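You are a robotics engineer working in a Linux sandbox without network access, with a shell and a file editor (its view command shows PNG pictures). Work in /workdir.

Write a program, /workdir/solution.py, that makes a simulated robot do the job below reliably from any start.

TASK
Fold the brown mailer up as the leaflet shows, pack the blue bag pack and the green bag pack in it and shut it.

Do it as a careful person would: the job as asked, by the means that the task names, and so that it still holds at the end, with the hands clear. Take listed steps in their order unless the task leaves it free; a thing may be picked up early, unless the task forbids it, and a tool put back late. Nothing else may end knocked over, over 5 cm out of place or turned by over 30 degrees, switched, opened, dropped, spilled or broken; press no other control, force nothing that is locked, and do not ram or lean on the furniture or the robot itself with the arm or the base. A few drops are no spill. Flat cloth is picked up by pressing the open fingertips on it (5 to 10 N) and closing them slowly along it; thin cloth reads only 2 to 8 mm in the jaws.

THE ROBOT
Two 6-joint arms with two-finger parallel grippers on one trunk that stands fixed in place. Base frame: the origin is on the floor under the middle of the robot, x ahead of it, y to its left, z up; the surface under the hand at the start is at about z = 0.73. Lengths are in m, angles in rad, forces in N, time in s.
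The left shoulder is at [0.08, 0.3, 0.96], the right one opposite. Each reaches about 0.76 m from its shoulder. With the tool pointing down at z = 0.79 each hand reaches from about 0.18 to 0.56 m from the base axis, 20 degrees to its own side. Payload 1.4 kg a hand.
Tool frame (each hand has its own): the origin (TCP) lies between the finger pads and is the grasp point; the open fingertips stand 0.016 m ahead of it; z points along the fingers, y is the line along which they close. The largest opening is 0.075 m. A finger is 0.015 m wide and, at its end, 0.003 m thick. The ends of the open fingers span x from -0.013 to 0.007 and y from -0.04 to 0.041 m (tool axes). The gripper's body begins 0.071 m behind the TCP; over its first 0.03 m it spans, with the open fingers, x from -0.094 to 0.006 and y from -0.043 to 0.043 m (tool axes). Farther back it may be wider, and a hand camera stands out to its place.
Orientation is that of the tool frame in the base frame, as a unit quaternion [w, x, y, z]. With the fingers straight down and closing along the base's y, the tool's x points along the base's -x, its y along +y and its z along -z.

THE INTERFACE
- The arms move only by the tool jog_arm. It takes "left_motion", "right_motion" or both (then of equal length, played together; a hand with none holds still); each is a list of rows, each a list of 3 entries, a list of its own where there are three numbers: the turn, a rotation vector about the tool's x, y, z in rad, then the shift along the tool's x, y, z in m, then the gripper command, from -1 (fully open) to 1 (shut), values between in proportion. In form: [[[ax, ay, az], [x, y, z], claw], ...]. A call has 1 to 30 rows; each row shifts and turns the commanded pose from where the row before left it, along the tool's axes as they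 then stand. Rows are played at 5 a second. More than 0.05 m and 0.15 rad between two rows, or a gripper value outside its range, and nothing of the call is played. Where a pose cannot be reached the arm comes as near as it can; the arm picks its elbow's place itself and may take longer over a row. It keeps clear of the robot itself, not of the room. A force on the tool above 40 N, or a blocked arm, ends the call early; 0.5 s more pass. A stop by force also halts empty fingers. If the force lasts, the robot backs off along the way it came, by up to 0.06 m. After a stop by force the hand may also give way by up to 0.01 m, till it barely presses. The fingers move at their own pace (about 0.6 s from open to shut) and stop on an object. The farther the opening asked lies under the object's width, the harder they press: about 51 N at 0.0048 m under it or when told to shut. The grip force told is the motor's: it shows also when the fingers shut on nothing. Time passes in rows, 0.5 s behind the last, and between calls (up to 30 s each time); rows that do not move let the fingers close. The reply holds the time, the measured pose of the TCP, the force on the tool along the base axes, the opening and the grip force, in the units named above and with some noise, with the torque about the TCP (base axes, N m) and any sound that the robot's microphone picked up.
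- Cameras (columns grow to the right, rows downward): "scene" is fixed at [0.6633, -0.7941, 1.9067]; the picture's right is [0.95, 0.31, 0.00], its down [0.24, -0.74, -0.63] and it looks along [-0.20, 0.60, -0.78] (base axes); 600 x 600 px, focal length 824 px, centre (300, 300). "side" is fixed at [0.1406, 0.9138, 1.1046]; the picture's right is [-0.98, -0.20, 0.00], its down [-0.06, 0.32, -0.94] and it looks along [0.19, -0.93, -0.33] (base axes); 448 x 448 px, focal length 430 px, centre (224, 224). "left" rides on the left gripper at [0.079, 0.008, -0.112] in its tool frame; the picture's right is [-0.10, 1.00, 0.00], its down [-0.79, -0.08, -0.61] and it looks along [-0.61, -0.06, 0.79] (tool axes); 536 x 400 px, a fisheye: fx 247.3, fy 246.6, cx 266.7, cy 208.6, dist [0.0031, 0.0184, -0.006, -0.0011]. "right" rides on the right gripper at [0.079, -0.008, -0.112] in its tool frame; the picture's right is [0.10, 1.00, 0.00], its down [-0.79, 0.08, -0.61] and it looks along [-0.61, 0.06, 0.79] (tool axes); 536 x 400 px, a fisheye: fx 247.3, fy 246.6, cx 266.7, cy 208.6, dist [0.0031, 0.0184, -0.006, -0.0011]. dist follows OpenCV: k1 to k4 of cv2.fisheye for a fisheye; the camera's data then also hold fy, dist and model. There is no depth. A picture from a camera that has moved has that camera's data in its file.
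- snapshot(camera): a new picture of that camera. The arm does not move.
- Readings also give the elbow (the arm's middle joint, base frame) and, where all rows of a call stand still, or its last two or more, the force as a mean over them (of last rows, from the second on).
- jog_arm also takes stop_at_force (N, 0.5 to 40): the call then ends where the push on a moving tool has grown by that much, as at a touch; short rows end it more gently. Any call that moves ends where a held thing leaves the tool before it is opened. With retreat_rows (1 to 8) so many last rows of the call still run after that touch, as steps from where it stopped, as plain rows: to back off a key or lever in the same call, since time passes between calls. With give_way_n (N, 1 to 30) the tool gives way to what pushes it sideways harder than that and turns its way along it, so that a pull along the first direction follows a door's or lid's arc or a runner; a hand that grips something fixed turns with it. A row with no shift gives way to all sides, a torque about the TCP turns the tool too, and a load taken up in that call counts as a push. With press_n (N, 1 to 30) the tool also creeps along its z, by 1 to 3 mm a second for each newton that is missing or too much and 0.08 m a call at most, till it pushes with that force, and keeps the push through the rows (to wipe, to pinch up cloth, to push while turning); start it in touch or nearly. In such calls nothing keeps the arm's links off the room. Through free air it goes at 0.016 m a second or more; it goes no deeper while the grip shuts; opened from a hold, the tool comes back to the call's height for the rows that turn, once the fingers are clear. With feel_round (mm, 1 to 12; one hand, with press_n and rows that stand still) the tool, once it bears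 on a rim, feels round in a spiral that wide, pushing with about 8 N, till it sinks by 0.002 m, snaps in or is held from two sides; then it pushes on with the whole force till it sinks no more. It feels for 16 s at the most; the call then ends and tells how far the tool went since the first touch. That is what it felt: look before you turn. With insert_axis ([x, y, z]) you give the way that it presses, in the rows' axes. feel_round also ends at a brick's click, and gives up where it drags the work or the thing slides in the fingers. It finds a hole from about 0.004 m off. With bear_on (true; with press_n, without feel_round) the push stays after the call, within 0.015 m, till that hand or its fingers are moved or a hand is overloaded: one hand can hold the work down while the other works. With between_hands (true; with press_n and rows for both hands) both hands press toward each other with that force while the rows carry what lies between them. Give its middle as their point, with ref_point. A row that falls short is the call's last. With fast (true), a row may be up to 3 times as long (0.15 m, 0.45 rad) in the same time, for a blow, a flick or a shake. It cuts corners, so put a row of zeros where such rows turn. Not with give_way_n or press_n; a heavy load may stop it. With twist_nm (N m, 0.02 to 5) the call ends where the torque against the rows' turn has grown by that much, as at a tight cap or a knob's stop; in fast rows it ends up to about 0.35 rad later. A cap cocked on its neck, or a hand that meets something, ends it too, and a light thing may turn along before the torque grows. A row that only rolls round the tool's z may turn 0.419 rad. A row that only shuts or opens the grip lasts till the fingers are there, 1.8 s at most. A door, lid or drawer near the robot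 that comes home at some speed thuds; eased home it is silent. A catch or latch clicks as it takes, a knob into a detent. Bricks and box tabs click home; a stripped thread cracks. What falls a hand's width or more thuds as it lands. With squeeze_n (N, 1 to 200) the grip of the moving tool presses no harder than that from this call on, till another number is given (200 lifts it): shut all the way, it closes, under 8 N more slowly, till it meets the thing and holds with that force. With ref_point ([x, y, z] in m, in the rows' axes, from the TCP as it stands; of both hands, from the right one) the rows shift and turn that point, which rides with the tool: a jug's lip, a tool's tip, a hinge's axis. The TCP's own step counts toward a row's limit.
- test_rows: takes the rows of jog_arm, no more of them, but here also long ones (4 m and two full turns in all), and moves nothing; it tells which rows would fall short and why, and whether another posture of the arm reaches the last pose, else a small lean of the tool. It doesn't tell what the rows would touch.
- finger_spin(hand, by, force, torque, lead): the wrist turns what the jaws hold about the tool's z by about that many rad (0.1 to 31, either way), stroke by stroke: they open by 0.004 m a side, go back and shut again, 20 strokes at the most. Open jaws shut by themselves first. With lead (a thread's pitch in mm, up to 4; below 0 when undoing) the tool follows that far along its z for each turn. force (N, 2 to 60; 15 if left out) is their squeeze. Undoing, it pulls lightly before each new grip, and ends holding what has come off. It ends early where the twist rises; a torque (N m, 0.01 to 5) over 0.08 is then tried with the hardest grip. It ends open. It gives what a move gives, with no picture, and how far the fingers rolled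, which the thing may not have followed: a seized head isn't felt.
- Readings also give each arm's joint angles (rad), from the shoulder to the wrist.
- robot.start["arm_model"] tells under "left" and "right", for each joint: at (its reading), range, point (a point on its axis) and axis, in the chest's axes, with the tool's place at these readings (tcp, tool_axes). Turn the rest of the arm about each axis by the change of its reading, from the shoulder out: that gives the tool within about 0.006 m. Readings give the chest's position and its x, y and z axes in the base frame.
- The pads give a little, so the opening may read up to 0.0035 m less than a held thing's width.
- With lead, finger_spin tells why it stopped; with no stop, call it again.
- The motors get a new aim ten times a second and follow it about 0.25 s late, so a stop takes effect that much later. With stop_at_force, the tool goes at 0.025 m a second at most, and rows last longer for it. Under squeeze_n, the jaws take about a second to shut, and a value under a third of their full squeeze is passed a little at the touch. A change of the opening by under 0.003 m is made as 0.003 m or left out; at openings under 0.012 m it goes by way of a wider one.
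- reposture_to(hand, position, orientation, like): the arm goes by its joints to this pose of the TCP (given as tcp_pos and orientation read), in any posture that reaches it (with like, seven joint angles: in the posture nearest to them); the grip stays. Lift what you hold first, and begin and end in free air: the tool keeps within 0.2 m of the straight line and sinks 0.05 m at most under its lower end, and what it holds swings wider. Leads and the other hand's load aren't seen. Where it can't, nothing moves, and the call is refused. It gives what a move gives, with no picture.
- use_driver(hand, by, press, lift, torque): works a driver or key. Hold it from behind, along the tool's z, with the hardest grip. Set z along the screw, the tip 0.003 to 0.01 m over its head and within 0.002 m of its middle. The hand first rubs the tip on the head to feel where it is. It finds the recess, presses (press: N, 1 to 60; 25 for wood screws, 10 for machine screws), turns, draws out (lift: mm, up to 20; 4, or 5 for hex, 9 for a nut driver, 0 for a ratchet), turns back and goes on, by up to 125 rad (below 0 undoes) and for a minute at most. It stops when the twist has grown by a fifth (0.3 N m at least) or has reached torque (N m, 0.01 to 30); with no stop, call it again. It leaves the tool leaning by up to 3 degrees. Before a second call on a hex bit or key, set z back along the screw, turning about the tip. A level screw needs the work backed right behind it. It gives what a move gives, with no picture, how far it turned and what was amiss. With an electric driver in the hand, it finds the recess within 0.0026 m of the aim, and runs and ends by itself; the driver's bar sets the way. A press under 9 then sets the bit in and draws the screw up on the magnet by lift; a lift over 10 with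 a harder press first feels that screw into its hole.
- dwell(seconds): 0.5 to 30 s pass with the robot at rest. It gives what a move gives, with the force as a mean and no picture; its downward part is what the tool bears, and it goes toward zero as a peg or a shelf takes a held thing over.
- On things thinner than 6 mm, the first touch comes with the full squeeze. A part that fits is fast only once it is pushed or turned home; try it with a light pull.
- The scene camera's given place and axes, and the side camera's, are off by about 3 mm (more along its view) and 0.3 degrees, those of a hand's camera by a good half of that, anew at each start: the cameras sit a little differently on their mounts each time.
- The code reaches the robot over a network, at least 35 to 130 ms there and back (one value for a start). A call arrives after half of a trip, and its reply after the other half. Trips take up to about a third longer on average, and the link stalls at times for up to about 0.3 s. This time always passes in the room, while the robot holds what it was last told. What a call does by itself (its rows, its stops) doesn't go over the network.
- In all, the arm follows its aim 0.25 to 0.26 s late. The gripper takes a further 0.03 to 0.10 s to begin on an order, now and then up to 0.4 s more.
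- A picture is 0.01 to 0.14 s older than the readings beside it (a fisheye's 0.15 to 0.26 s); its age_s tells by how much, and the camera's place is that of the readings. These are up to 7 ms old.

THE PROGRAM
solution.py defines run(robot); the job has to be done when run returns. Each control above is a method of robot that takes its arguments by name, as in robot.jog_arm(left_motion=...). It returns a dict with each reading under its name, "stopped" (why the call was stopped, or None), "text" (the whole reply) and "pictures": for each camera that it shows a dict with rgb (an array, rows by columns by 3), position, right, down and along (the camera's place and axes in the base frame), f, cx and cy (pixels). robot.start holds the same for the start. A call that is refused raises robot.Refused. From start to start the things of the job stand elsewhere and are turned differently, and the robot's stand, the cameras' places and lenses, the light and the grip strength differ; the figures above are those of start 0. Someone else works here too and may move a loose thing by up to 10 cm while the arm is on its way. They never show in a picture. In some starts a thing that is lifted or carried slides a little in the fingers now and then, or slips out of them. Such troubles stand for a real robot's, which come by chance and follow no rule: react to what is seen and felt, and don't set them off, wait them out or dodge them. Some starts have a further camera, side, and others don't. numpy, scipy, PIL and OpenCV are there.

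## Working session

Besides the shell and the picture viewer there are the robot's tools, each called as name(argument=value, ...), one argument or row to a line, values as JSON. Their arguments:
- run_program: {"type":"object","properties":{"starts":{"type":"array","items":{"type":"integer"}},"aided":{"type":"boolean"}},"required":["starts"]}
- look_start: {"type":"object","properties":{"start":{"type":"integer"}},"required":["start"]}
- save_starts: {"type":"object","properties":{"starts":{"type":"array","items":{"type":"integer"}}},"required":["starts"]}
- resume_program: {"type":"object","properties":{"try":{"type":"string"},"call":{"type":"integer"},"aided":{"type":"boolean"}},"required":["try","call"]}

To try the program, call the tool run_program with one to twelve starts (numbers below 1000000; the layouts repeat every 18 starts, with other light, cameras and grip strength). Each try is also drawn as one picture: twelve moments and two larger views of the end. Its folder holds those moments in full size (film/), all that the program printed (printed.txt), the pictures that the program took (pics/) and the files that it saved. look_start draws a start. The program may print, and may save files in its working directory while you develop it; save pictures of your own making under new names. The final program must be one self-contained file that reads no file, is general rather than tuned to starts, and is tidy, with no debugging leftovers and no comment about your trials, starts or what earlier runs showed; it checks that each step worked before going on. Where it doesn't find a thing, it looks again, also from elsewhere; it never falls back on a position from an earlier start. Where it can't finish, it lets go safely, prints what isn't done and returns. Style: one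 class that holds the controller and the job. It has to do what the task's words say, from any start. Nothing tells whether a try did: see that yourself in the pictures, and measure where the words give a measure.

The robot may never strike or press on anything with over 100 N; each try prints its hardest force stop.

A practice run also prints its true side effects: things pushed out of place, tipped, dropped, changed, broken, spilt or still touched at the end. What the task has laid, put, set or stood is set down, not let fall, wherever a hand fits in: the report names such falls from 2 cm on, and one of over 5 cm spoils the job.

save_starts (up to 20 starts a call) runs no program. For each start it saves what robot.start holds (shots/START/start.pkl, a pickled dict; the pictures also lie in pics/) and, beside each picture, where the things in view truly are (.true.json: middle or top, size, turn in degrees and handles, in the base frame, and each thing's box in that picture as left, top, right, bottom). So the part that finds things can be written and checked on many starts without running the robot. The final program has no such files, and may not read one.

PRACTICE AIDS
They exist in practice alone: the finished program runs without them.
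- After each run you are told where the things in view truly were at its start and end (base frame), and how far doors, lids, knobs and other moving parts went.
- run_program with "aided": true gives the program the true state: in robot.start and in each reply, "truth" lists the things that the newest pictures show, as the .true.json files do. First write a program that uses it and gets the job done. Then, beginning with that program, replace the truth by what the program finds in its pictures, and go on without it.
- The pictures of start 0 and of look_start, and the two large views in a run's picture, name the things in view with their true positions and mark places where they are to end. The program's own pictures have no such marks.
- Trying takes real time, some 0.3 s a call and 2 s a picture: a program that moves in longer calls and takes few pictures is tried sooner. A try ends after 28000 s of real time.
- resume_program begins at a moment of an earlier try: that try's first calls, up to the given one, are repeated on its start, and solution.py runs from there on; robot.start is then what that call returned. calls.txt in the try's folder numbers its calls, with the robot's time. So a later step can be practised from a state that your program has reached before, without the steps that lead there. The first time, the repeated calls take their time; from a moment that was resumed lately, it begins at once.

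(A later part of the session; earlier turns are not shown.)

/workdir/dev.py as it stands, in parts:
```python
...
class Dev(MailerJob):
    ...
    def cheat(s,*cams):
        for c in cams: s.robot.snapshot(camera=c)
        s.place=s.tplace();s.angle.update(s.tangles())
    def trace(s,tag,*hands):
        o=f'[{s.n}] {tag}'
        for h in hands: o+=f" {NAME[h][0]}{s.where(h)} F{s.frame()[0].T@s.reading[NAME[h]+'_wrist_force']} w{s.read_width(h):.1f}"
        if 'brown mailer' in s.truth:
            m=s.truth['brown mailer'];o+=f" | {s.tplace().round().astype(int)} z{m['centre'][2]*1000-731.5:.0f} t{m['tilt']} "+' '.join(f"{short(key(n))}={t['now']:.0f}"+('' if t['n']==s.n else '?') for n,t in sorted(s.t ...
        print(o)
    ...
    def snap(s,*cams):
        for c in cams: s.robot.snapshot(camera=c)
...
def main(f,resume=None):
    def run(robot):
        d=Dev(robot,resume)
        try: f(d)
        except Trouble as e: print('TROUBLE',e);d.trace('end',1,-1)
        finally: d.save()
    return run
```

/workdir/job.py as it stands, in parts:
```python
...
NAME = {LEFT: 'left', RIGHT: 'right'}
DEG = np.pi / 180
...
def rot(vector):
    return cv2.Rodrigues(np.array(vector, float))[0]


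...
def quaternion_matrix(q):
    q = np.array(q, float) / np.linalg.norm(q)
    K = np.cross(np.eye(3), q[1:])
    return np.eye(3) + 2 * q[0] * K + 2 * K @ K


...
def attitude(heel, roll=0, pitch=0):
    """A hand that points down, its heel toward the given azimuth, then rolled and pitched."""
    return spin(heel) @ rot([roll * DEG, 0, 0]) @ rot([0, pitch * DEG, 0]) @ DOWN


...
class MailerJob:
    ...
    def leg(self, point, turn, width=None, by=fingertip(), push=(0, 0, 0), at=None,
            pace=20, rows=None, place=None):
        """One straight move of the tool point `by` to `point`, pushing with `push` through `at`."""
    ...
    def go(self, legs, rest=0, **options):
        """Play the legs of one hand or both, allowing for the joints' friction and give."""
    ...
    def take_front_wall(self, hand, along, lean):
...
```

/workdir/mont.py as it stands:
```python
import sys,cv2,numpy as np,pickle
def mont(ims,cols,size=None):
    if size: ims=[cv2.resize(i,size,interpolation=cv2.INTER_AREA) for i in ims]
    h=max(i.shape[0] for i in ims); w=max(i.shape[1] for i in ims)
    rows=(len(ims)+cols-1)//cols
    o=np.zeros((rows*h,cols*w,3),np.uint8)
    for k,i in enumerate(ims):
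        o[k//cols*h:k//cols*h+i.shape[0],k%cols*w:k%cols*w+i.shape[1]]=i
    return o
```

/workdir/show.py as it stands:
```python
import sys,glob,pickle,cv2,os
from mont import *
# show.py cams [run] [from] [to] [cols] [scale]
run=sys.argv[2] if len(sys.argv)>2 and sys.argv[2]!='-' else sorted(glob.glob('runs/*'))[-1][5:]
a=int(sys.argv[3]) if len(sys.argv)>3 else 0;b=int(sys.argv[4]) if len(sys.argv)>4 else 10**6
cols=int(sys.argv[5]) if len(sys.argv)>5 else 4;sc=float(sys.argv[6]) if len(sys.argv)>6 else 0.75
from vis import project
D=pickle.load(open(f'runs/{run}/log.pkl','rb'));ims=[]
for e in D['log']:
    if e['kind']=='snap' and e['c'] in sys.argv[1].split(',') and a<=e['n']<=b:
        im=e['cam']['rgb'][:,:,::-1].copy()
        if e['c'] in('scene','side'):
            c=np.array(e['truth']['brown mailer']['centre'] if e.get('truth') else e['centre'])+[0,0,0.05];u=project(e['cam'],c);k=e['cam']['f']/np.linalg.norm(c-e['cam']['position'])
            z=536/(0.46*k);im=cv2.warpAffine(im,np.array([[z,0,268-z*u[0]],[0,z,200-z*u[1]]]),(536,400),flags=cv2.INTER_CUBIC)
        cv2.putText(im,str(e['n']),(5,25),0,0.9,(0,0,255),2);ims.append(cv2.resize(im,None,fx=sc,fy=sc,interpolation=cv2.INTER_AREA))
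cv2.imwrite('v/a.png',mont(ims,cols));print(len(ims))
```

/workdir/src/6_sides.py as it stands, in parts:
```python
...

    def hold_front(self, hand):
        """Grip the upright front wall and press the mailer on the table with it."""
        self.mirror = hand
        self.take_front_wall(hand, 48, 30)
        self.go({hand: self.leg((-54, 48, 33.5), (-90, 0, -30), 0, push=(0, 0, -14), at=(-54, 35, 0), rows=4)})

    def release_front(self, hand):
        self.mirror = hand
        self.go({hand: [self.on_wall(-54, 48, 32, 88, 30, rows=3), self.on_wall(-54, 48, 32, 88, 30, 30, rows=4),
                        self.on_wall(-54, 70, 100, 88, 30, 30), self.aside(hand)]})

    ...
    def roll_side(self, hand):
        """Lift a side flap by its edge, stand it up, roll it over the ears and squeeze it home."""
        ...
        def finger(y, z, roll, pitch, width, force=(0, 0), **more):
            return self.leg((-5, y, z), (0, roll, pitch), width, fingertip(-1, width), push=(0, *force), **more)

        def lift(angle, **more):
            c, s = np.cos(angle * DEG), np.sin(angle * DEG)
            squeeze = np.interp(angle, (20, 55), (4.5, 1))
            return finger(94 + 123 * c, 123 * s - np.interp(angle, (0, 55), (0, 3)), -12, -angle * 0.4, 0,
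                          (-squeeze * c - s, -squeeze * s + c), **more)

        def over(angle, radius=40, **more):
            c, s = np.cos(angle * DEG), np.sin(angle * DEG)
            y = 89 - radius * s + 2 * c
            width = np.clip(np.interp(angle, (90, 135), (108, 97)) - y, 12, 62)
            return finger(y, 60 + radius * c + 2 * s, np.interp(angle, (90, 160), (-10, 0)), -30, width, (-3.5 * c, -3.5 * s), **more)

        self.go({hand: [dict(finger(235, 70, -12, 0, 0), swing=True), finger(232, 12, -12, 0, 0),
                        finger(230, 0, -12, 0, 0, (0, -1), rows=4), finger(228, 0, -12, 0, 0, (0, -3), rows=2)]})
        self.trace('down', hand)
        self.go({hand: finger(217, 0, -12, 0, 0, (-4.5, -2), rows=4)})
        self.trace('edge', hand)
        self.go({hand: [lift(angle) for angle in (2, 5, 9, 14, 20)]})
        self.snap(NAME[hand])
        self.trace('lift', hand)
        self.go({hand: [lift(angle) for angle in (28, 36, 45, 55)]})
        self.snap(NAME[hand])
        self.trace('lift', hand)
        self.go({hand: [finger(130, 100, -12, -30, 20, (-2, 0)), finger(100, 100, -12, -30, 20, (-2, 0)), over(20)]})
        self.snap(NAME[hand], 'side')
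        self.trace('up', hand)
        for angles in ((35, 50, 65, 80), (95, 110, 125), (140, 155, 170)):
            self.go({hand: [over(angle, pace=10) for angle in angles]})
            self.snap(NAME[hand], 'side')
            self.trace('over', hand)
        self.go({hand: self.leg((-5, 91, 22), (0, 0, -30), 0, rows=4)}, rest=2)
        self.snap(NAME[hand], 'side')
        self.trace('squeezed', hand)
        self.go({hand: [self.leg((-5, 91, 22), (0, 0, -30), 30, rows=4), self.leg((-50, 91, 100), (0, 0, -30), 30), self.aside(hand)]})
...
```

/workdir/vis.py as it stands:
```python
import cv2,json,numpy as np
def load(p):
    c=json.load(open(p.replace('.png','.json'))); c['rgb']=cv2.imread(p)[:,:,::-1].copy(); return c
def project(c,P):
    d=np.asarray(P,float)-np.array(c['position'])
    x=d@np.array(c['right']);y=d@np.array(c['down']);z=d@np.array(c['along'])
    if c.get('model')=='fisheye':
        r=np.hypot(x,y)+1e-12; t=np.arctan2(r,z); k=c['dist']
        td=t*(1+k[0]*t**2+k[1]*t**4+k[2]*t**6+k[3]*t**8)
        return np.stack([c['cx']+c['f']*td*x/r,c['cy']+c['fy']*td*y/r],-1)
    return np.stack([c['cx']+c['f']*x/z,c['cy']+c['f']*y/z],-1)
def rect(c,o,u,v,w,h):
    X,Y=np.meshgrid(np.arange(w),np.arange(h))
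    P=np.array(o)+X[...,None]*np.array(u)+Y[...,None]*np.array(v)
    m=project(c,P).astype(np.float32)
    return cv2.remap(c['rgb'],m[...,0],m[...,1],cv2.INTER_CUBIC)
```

View /workdir/v/a.png

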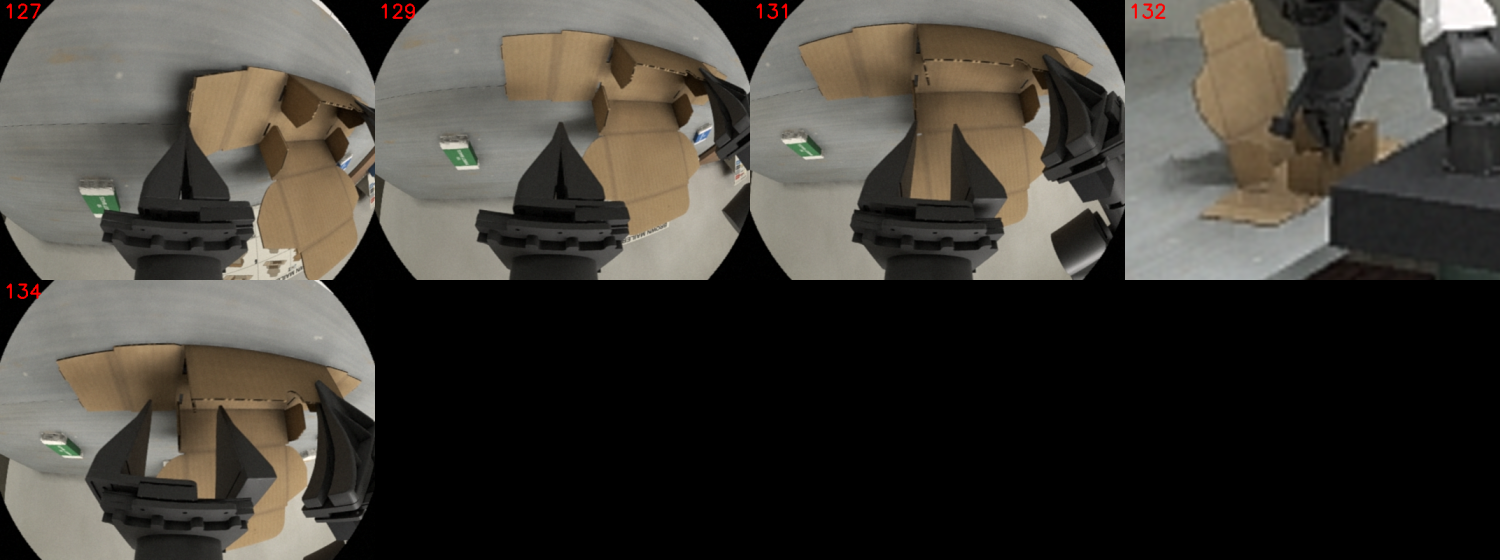

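```bash
cd /workdir && python3 - <<'EOF'
s=open('src/6_sides.py').read()
a=s.index('    def hold_front');b=s.index('    def release_front')
s=s[:a]+'''    def front_grip(self, hand, tip=0, press=14, rows=4):
        """The leg that holds the front wall upright, the mailer tipped toward that hand's side."""
        self.mirror = hand
        turn, pivot = rot([-tip * DEG, 0, 0]), np.array([0, 93, 0])
        return self.leg(pivot + turn @ ((-54, 48, 33.5) - pivot), turn @ attitude(-90, 0, -30), 0,
                        push=(0, 0, -press), at=(-54, 93 if tip else 35, 0), rows=rows)

    def hold_front(self, hand):
        """Grip the upright front wall and press the mailer on the table with it."""
        self.mirror = hand
        self.take_front_wall(hand, 48, 30)
        self.go({hand: self.front_grip(hand)})

'''+s[b:]
a=s.index('        def lift(angle');b=s.index('        def over(')
s=s[:a]+'''        def lift(angle, force=1.0, **more):
            c, s = np.cos(angle * DEG), np.sin(angle * DEG)
            return finger(93 + 100 * c, 100 * s, np.interp(angle, (45, 90), (-45, -10)), np.interp(angle, (10, 60), (0, -30)),
                          np.interp(angle, (60, 90), (0, 20)), (-force * s, force * c), **more)

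'''+s[b:]
a=s.index('        self.go({hand: [dict(finger(235');b=s.index("        self.snap(NAME[hand], 'side')\n        self.trace('up'")
s=s[:a]+'''        tipped, level = [self.front_grip(-hand, 0, 2), self.front_grip(-hand, 9, 2)], self.front_grip(-hand)
        self.mirror = hand
        self.go({-hand: tipped, hand: [dict(finger(260, 70, -45, 0, 0), swing=True), finger(245, 12, -45, 0, 0)]})
        self.snap(NAME[hand])
        self.trace('tipped', hand)
        self.go({hand: lift(6, 0, pace=10)})
        self.go({-hand: level, hand: lift(14, rows=4)})
        self.snap(NAME[hand])
        self.trace('under', hand)
        self.go({hand: [lift(angle) for angle in (25, 35, 45, 55)]})
        self.snap(NAME[hand])
        self.trace('lift', hand)
        self.go({hand: [lift(angle) for angle in (67, 80, 92)] + [over(20)]})
'''+s[b:]
s=s.replace("(-3.5 * c, -3.5 * s)","(-2.5 * c, -2.5 * s)")
open('src/6_sides.py','w').write(s)
EOF
cat > solution.py <<'EOF'
import sys,os; sys.path.insert(0,'/workdir')
from dev import *
def f(d):
    d.cheat('scene');d.watch=['l','tf','llW','rlW','bw']
    d.roll_side(-1)
run=main(f,('036_start14','ears'))
EOF
python3 dry.py | grep -v view
```

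```text
(no output)
```

resume_program(
  try="036_start14",
  call=123,
  aided=true,
)

```text
start 14: the program ran to its end; ended at 517 s after 26 calls; force stops 0; side effects: order box front is still touched; picture: runs/037_start14/film.png
truly, at the start (base frame, m): brown mailer middle [0.445, -0.003, 0.731], turned -71.0 degrees; blue bag pack middle [0.562, 0.377, 0.738], turned 42.0 degrees; brown mailer inside top [0.449, -0.002, 0.733], turned -71.0 degrees; green bag pack middle [0.608, -0.293, 0.738], turned 153.0 degrees; brown mailer left inner wall middle [0.383, 0.175, 0.731], turned to 0.0 degrees (shut 90.0, open 0.0); brown mailer right inner wall middle [0.507, -0.18, 0.731], turned to 0.0 degrees (shut 90.0, open 0.0); brown mailer right front ear middle [0.405, -0.137, 0.731], turned to -0.0 degrees (shut 90.0, open 0.0)
truly, at the end (base frame, m): brown mailer middle [0.405, -0.005, 0.732], turned -86.0 degrees; blue bag pack middle [0.562, 0.377, 0.738], turned 42.0 degrees; brown mailer inside top [0.409, -0.005, 0.733], turned -86.0 degrees; green bag pack middle [0.608, -0.326, 0.738], turned -179.0 degrees; brown mailer left front ear middle [0.368, 0.077, 0.759], turned to 103.3 degrees (shut 90.0, open 0.0); brown mailer front wall middle [0.351, -0.009, 0.761], turned to 90.4 degrees (shut 90.0, open 0.0); brown mailer left back ear middle [0.437, 0.085, 0.764], turned to 96.6 degrees (shut 90.0, open 0.0); brown mailer left outer wall middle [0.396, 0.118, 0.732], turned to 0.8 degrees (shut 90.0, open 0.0); brown mailer left wall top middle [0.394, 0.15, 0.732], turned to 0.5 degrees (shut 90.0, open 0.0); brown mailer back wall middle [0.466, -0.001, 0.76], turned to 76.2 degrees (shut 90.0, open 0.0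); brown mailer right front ear middle [0.381, -0.097, 0.759], turned to 90.5 degrees (shut 90.0, open 0.0); brown mailer left inner wall middle [0.392, 0.183, 0.733], turned to -0.0 degrees (shut 90.0, open 0.0); brown mailer lid middle [0.486, 0.001, 0.84], turned to -0.6 degrees (shut 90.0, open 0.0); brown mailer left lid wing middle [0.479, 0.104, 0.84], turned to -1.3 degrees (shut 90.0, open 0.0); brown mailer right inner wall middle [0.412, -0.112, 0.799], turned to 65.8 degrees (shut 90.0, open 0.0); brown mailer right back ear middle [0.449, -0.093, 0.764], turned to 86.5 degrees (shut 90.0, open 0.0)
truly, parts that move: brown mailer left inner wall turns from 90 (shut) to 0 (open) degrees: 0 at the start, 0 to 0 on the way, -0 at the end; brown mailer right inner wall turns from 90 (shut) to 0 (open) degrees: 0 at the start, 0 to 124.3 on the way, 65.8 at the end; brown mailer right front ear turns from 90 (shut) to 0 (open) degrees: -0 at the start, -0 to 103.8 on the way, 90.5 at the end; brown mailer left front ear turns from 90 (shut) to 0 (open) degrees: 103.4 at the start, 103.3 to 103.4 on the way, 103.3 at the end; brown mailer front wall turns from 90 (shut) to 0 (open) degrees: 90 at the start, 89 to 90.5 on the way, 90.4 at the end; brown mailer left back ear turns from 90 (shut) to 0 (open) degrees: 96.7 at the start, 96.6 to 96.7 on the way, 96.6 at the end; brown mailer left outer wall turns from 90 (shut) to 0 (open) degrees: 0.3 at the start, 0.3 to 8.3 on the way, 0.8 at the end; brown mailer right wall top turns from 90 (shut) to 0 (open) degrees: 0.3 at the start, 0.3 to 63.6 on the way, 53.3 at the end
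[126] tipped r[-12.8 246.7   9.2] F[0.9 1.  1.9] w0.0 | [404  -4   3] z14 t8 back=75 front=89 Lbe=97 Lfe=103 Lo=8 Rbe=86? Rfe=104
[129] under r[ -6.3 192.9  22.7] F[ 4.1  1.9 -2.8] w0.0 | [405  -5   4] z0 t0 back=75 front=90 Lbe=97 Lfe=103 Rbe=86 Rfe=103 Ri=7 Ro=14 Rt=8
[131] lift r[ -8.1 150.   85.5] F[ 2.   1.4 -0.4] w0.0 | [405  -5   4] z0 t0 back=75 front=90 Lbe=97 Lfe=103 Rbe=86 Rfe=103 Ri=7 Ro=50 Rt=8
[134] up r[-2.9 90.8 96.6] F[-4.6  4.4  2.7] w30.6 | [405  -5   4] z-0 t0 back=75 front=90 Lbe=97 Lfe=103 Rbe=92 Rfe=103 Ri=12 Ro=91 Rt=16
[137] over r[-1.7 80.4 65.4] F[1.2 1.3 4.7] w57.7 | [405  -5   4] z-0 t0 back=75 front=90 Lbe=97 Lfe=103 Rbe=98 Rfe=104 Ri=27 Ro=91 Rt=64
[140] over r[-0.6 77.8 39.2] F[-3.   1.4  4.5] w43.9 | [405  -5   4] z-0 t0 back=75 front=90 Lbe=97 Lfe=103 Rbe=90 Rfe=100 Ri=79 Ro=88 Rt=58
[143] over r[-0.  81.9 36.4] F[-4.8 -2.6 17.3] w18.9 | [405  -5   4] z-0 t0 back=75 front=90 Lbe=97 Lfe=103 Rbe=89 Rfe=92 Ri=110 Ro=89 Rt=50
[146] squeezed r[ 0.6 86.2 35.1] F[ 1.3 -3.8  3.1] w8.7 | [405  -5   4] z-0 t0 back=76 front=90 Lbe=97 Lfe=103 Rbe=90 Rfe=90 Ri=124 Ro=90 Rt=53
[149] side r[-126.7  390.5  192.5] F[-1.3 -0.3 -1.8] w29.7 | [405  -5   4] z0 t0 back=76 front=90 Lbe=97 Lfe=103 Rbe=86 Rfe=90 Ri=66 Ro=50? Rt=53?
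```

```bash
cd /workdir && python3 show.py right,scene - 132 150 3 0.9
```

```text
6
```

View /workdir/v/a.png

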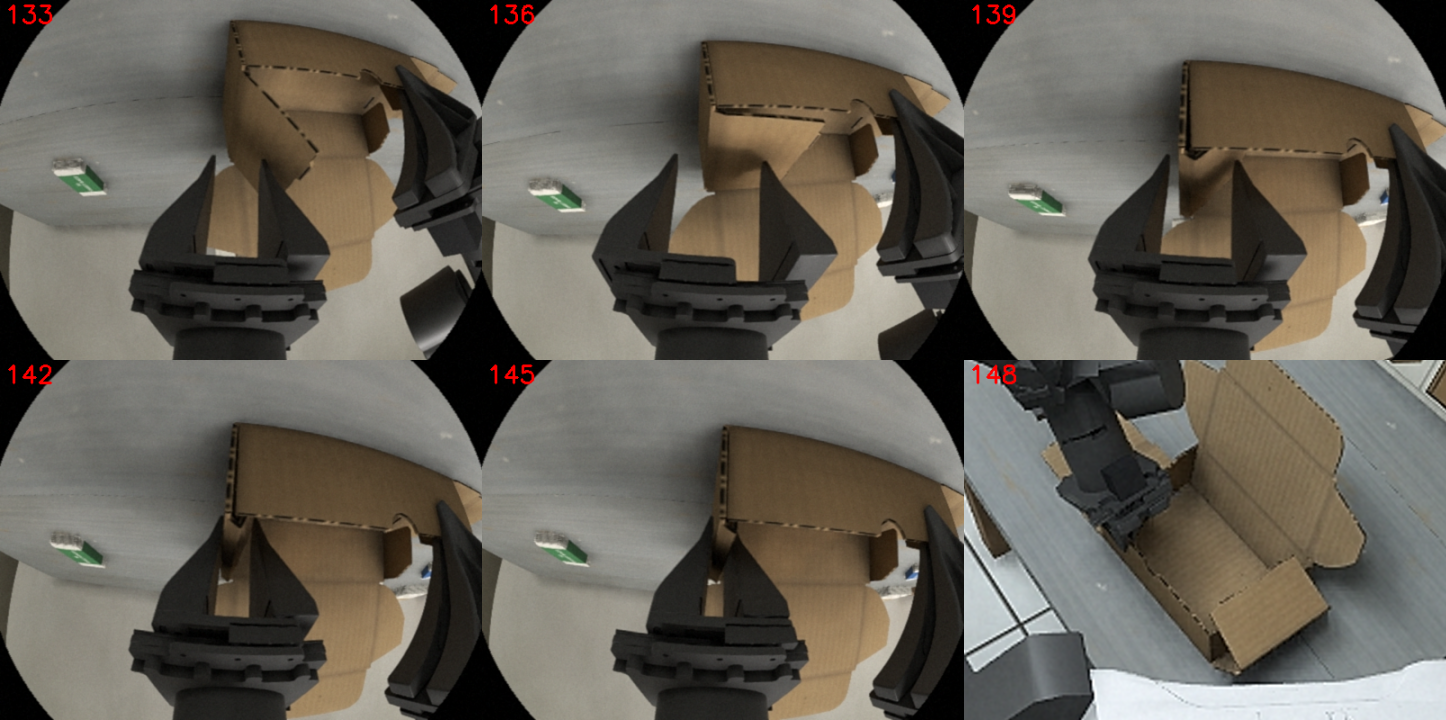

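```bash
cd /workdir
python3 - <<'EOF'
import cv2,numpy as np
from mont import mont
ims=[cv2.resize(cv2.imread(f'shots/{i}/pics/000_scene.png'),(300,300),interpolation=cv2.INTER_AREA) for i in range(18)]
for i,im in enumerate(ims): cv2.putText(im,str(i),(3,20),0,.7,(0,0,255),2)
cv2.imwrite('v/a.png',mont(ims,6))
EOF
```

```text
(no output)
```

View /workdir/v/a.png

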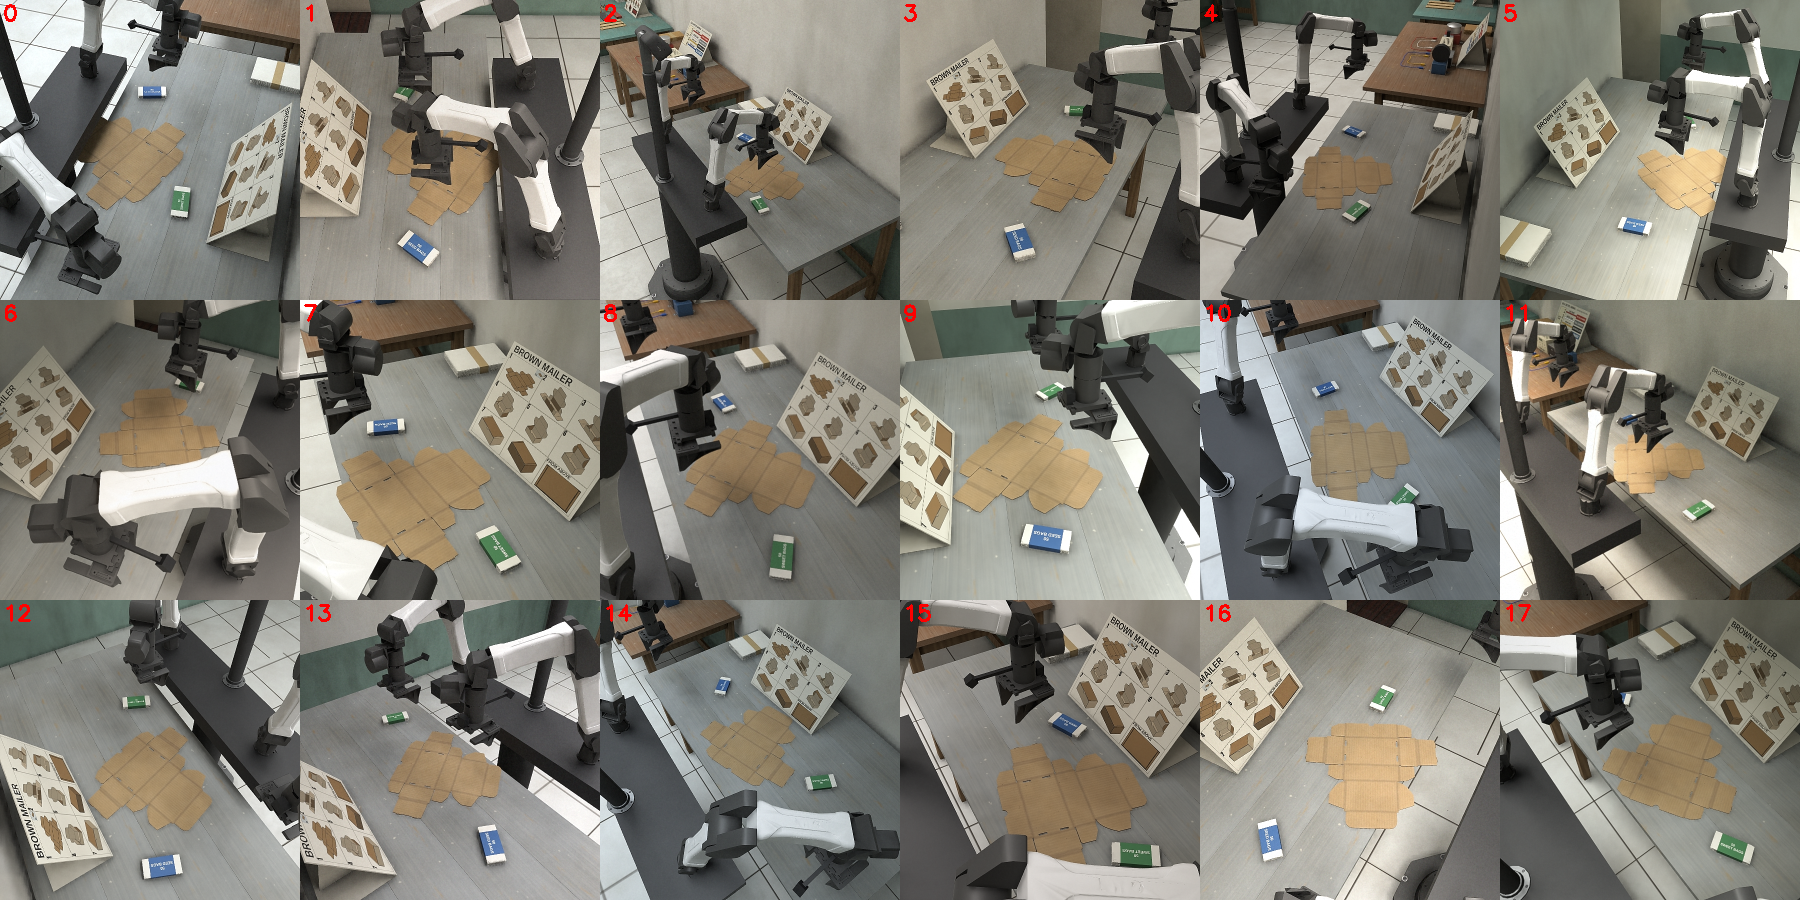

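```bash
cd /workdir && cat > s2.py <<'EOF'
import pickle,numpy as np,cv2
from job import *
from vis import project
np.set_printoptions(precision=2,suppress=True,linewidth=200)
for run,name in (('018_start14','d'),('007_start4','cal')):
    st=pickle.load(open(f'runs/{run}/state_{name}.pkl','rb'))
    for h in('left','right'): e=st['par'][h];print(run,h,'joint',e[:6]/DEG,'base',e[6:9]*1000,e[9:12]/DEG,'tool',e[12:15]*1000,e[15:18]/DEG)
ims=[]
for i in (14,4,0,1,2,3):
    s=pickle.load(open(f'shots/{i}/start.pkl','rb'));row=[]
    for h in('left','right'):
        c=s['pictures'][h];p=np.array(s[h+'_tcp_pos']);R=quaternion_matrix(s[h+'_orientation'])
        if i==14: print(R.T@(c['position']-p),{k:v for k,v in c.items() if k not in('rgb',)})
        for side in(-1,1):
            P=np.array([[x,side*37.5,z] for x,z in((6,16),(-5,16),(6,-10),(6,-37))])/1000@R.T+p;u=project(c,P);z=5;o=u[0]-[24,12]
            im=cv2.warpAffine(c['rgb'][:,:,::-1],np.array([[z,0,-z*o[0]],[0,z,-z*o[1]]]),(240,300),flags=cv2.INTER_CUBIC)
            for v in u: cv2.circle(im,tuple(int(round(a)) for a in (v-o)*z),3,(0,0,255),-1)
            row.append(im)
    ims.append(np.hstack(row))
cv2.imwrite('v/a.png',np.vstack([np.hstack(ims[i:i+2]) for i in(0,2,4)]))
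EOF
python3 s2.py
```

```text
018_start14 left joint [-0.07  0.38  0.53 -3.11 -0.25  1.14] base [-9.91 -0.72  4.41] [ 0.47 -0.97  0.01] tool [ 1.53  2.78 -0.65] [ 0.11 -0.14 -0.05]
018_start14 right joint [-0.33  0.82  0.05 -1.34  0.23 -0.75] base [-5.53  3.89  0.06] [ 0.13 -0.76 -0.04] tool [ 1.62  1.29 -3.34] [-0.11 -0.11 -0.03]
007_start4 left joint [0.18 0.02 1.49 0.61 0.11 0.57] base [10.3   0.07  1.21] [-0.15 -0.79 -0.02] tool [-0.54  1.48  2.62] [-0.   -0.11 -0.03]
007_start4 right joint [ 0.18  0.85 -0.18 -1.41  1.36 -4.07] base [-6.7   5.97 -0.61] [-0.27 -0.83  0.01] tool [ 1.86  0.06 -4.26] [-0.02 -0.22 -0.02]
[ 0.08  0.01 -0.11] {'position': array([0.24, 0.54, 1.05]), 'right': array([0.09, 1.  , 0.01]), 'down': array([ 0.79, -0.08,  0.61]), 'along': array([ 0.61, -0.04, -0.79]), 'f': 247.3, 'cx': 266.7, 'cy': 208.6, 'fy': 246.6, 'dist': array([ 0.  ,  0.02, -0.01, -0.  ]), 'model': 'fisheye', 'age_s': 0.247}
[ 0.08 -0.01 -0.11] {'position': array([ 0.25, -0.52,  1.06]), 'right': array([-0.09,  1.  , -0.01]), 'down': array([0.78, 0.08, 0.62]), 'along': array([ 0.61,  0.05, -0.79]), 'f': 247.3, 'cx': 266.7, 'cy': 208.6, 'fy': 246.6, 'dist': array([ 0.  ,  0.02, -0.01, -0.  ]), 'model': 'fisheye', 'age_s': 0.17}
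```

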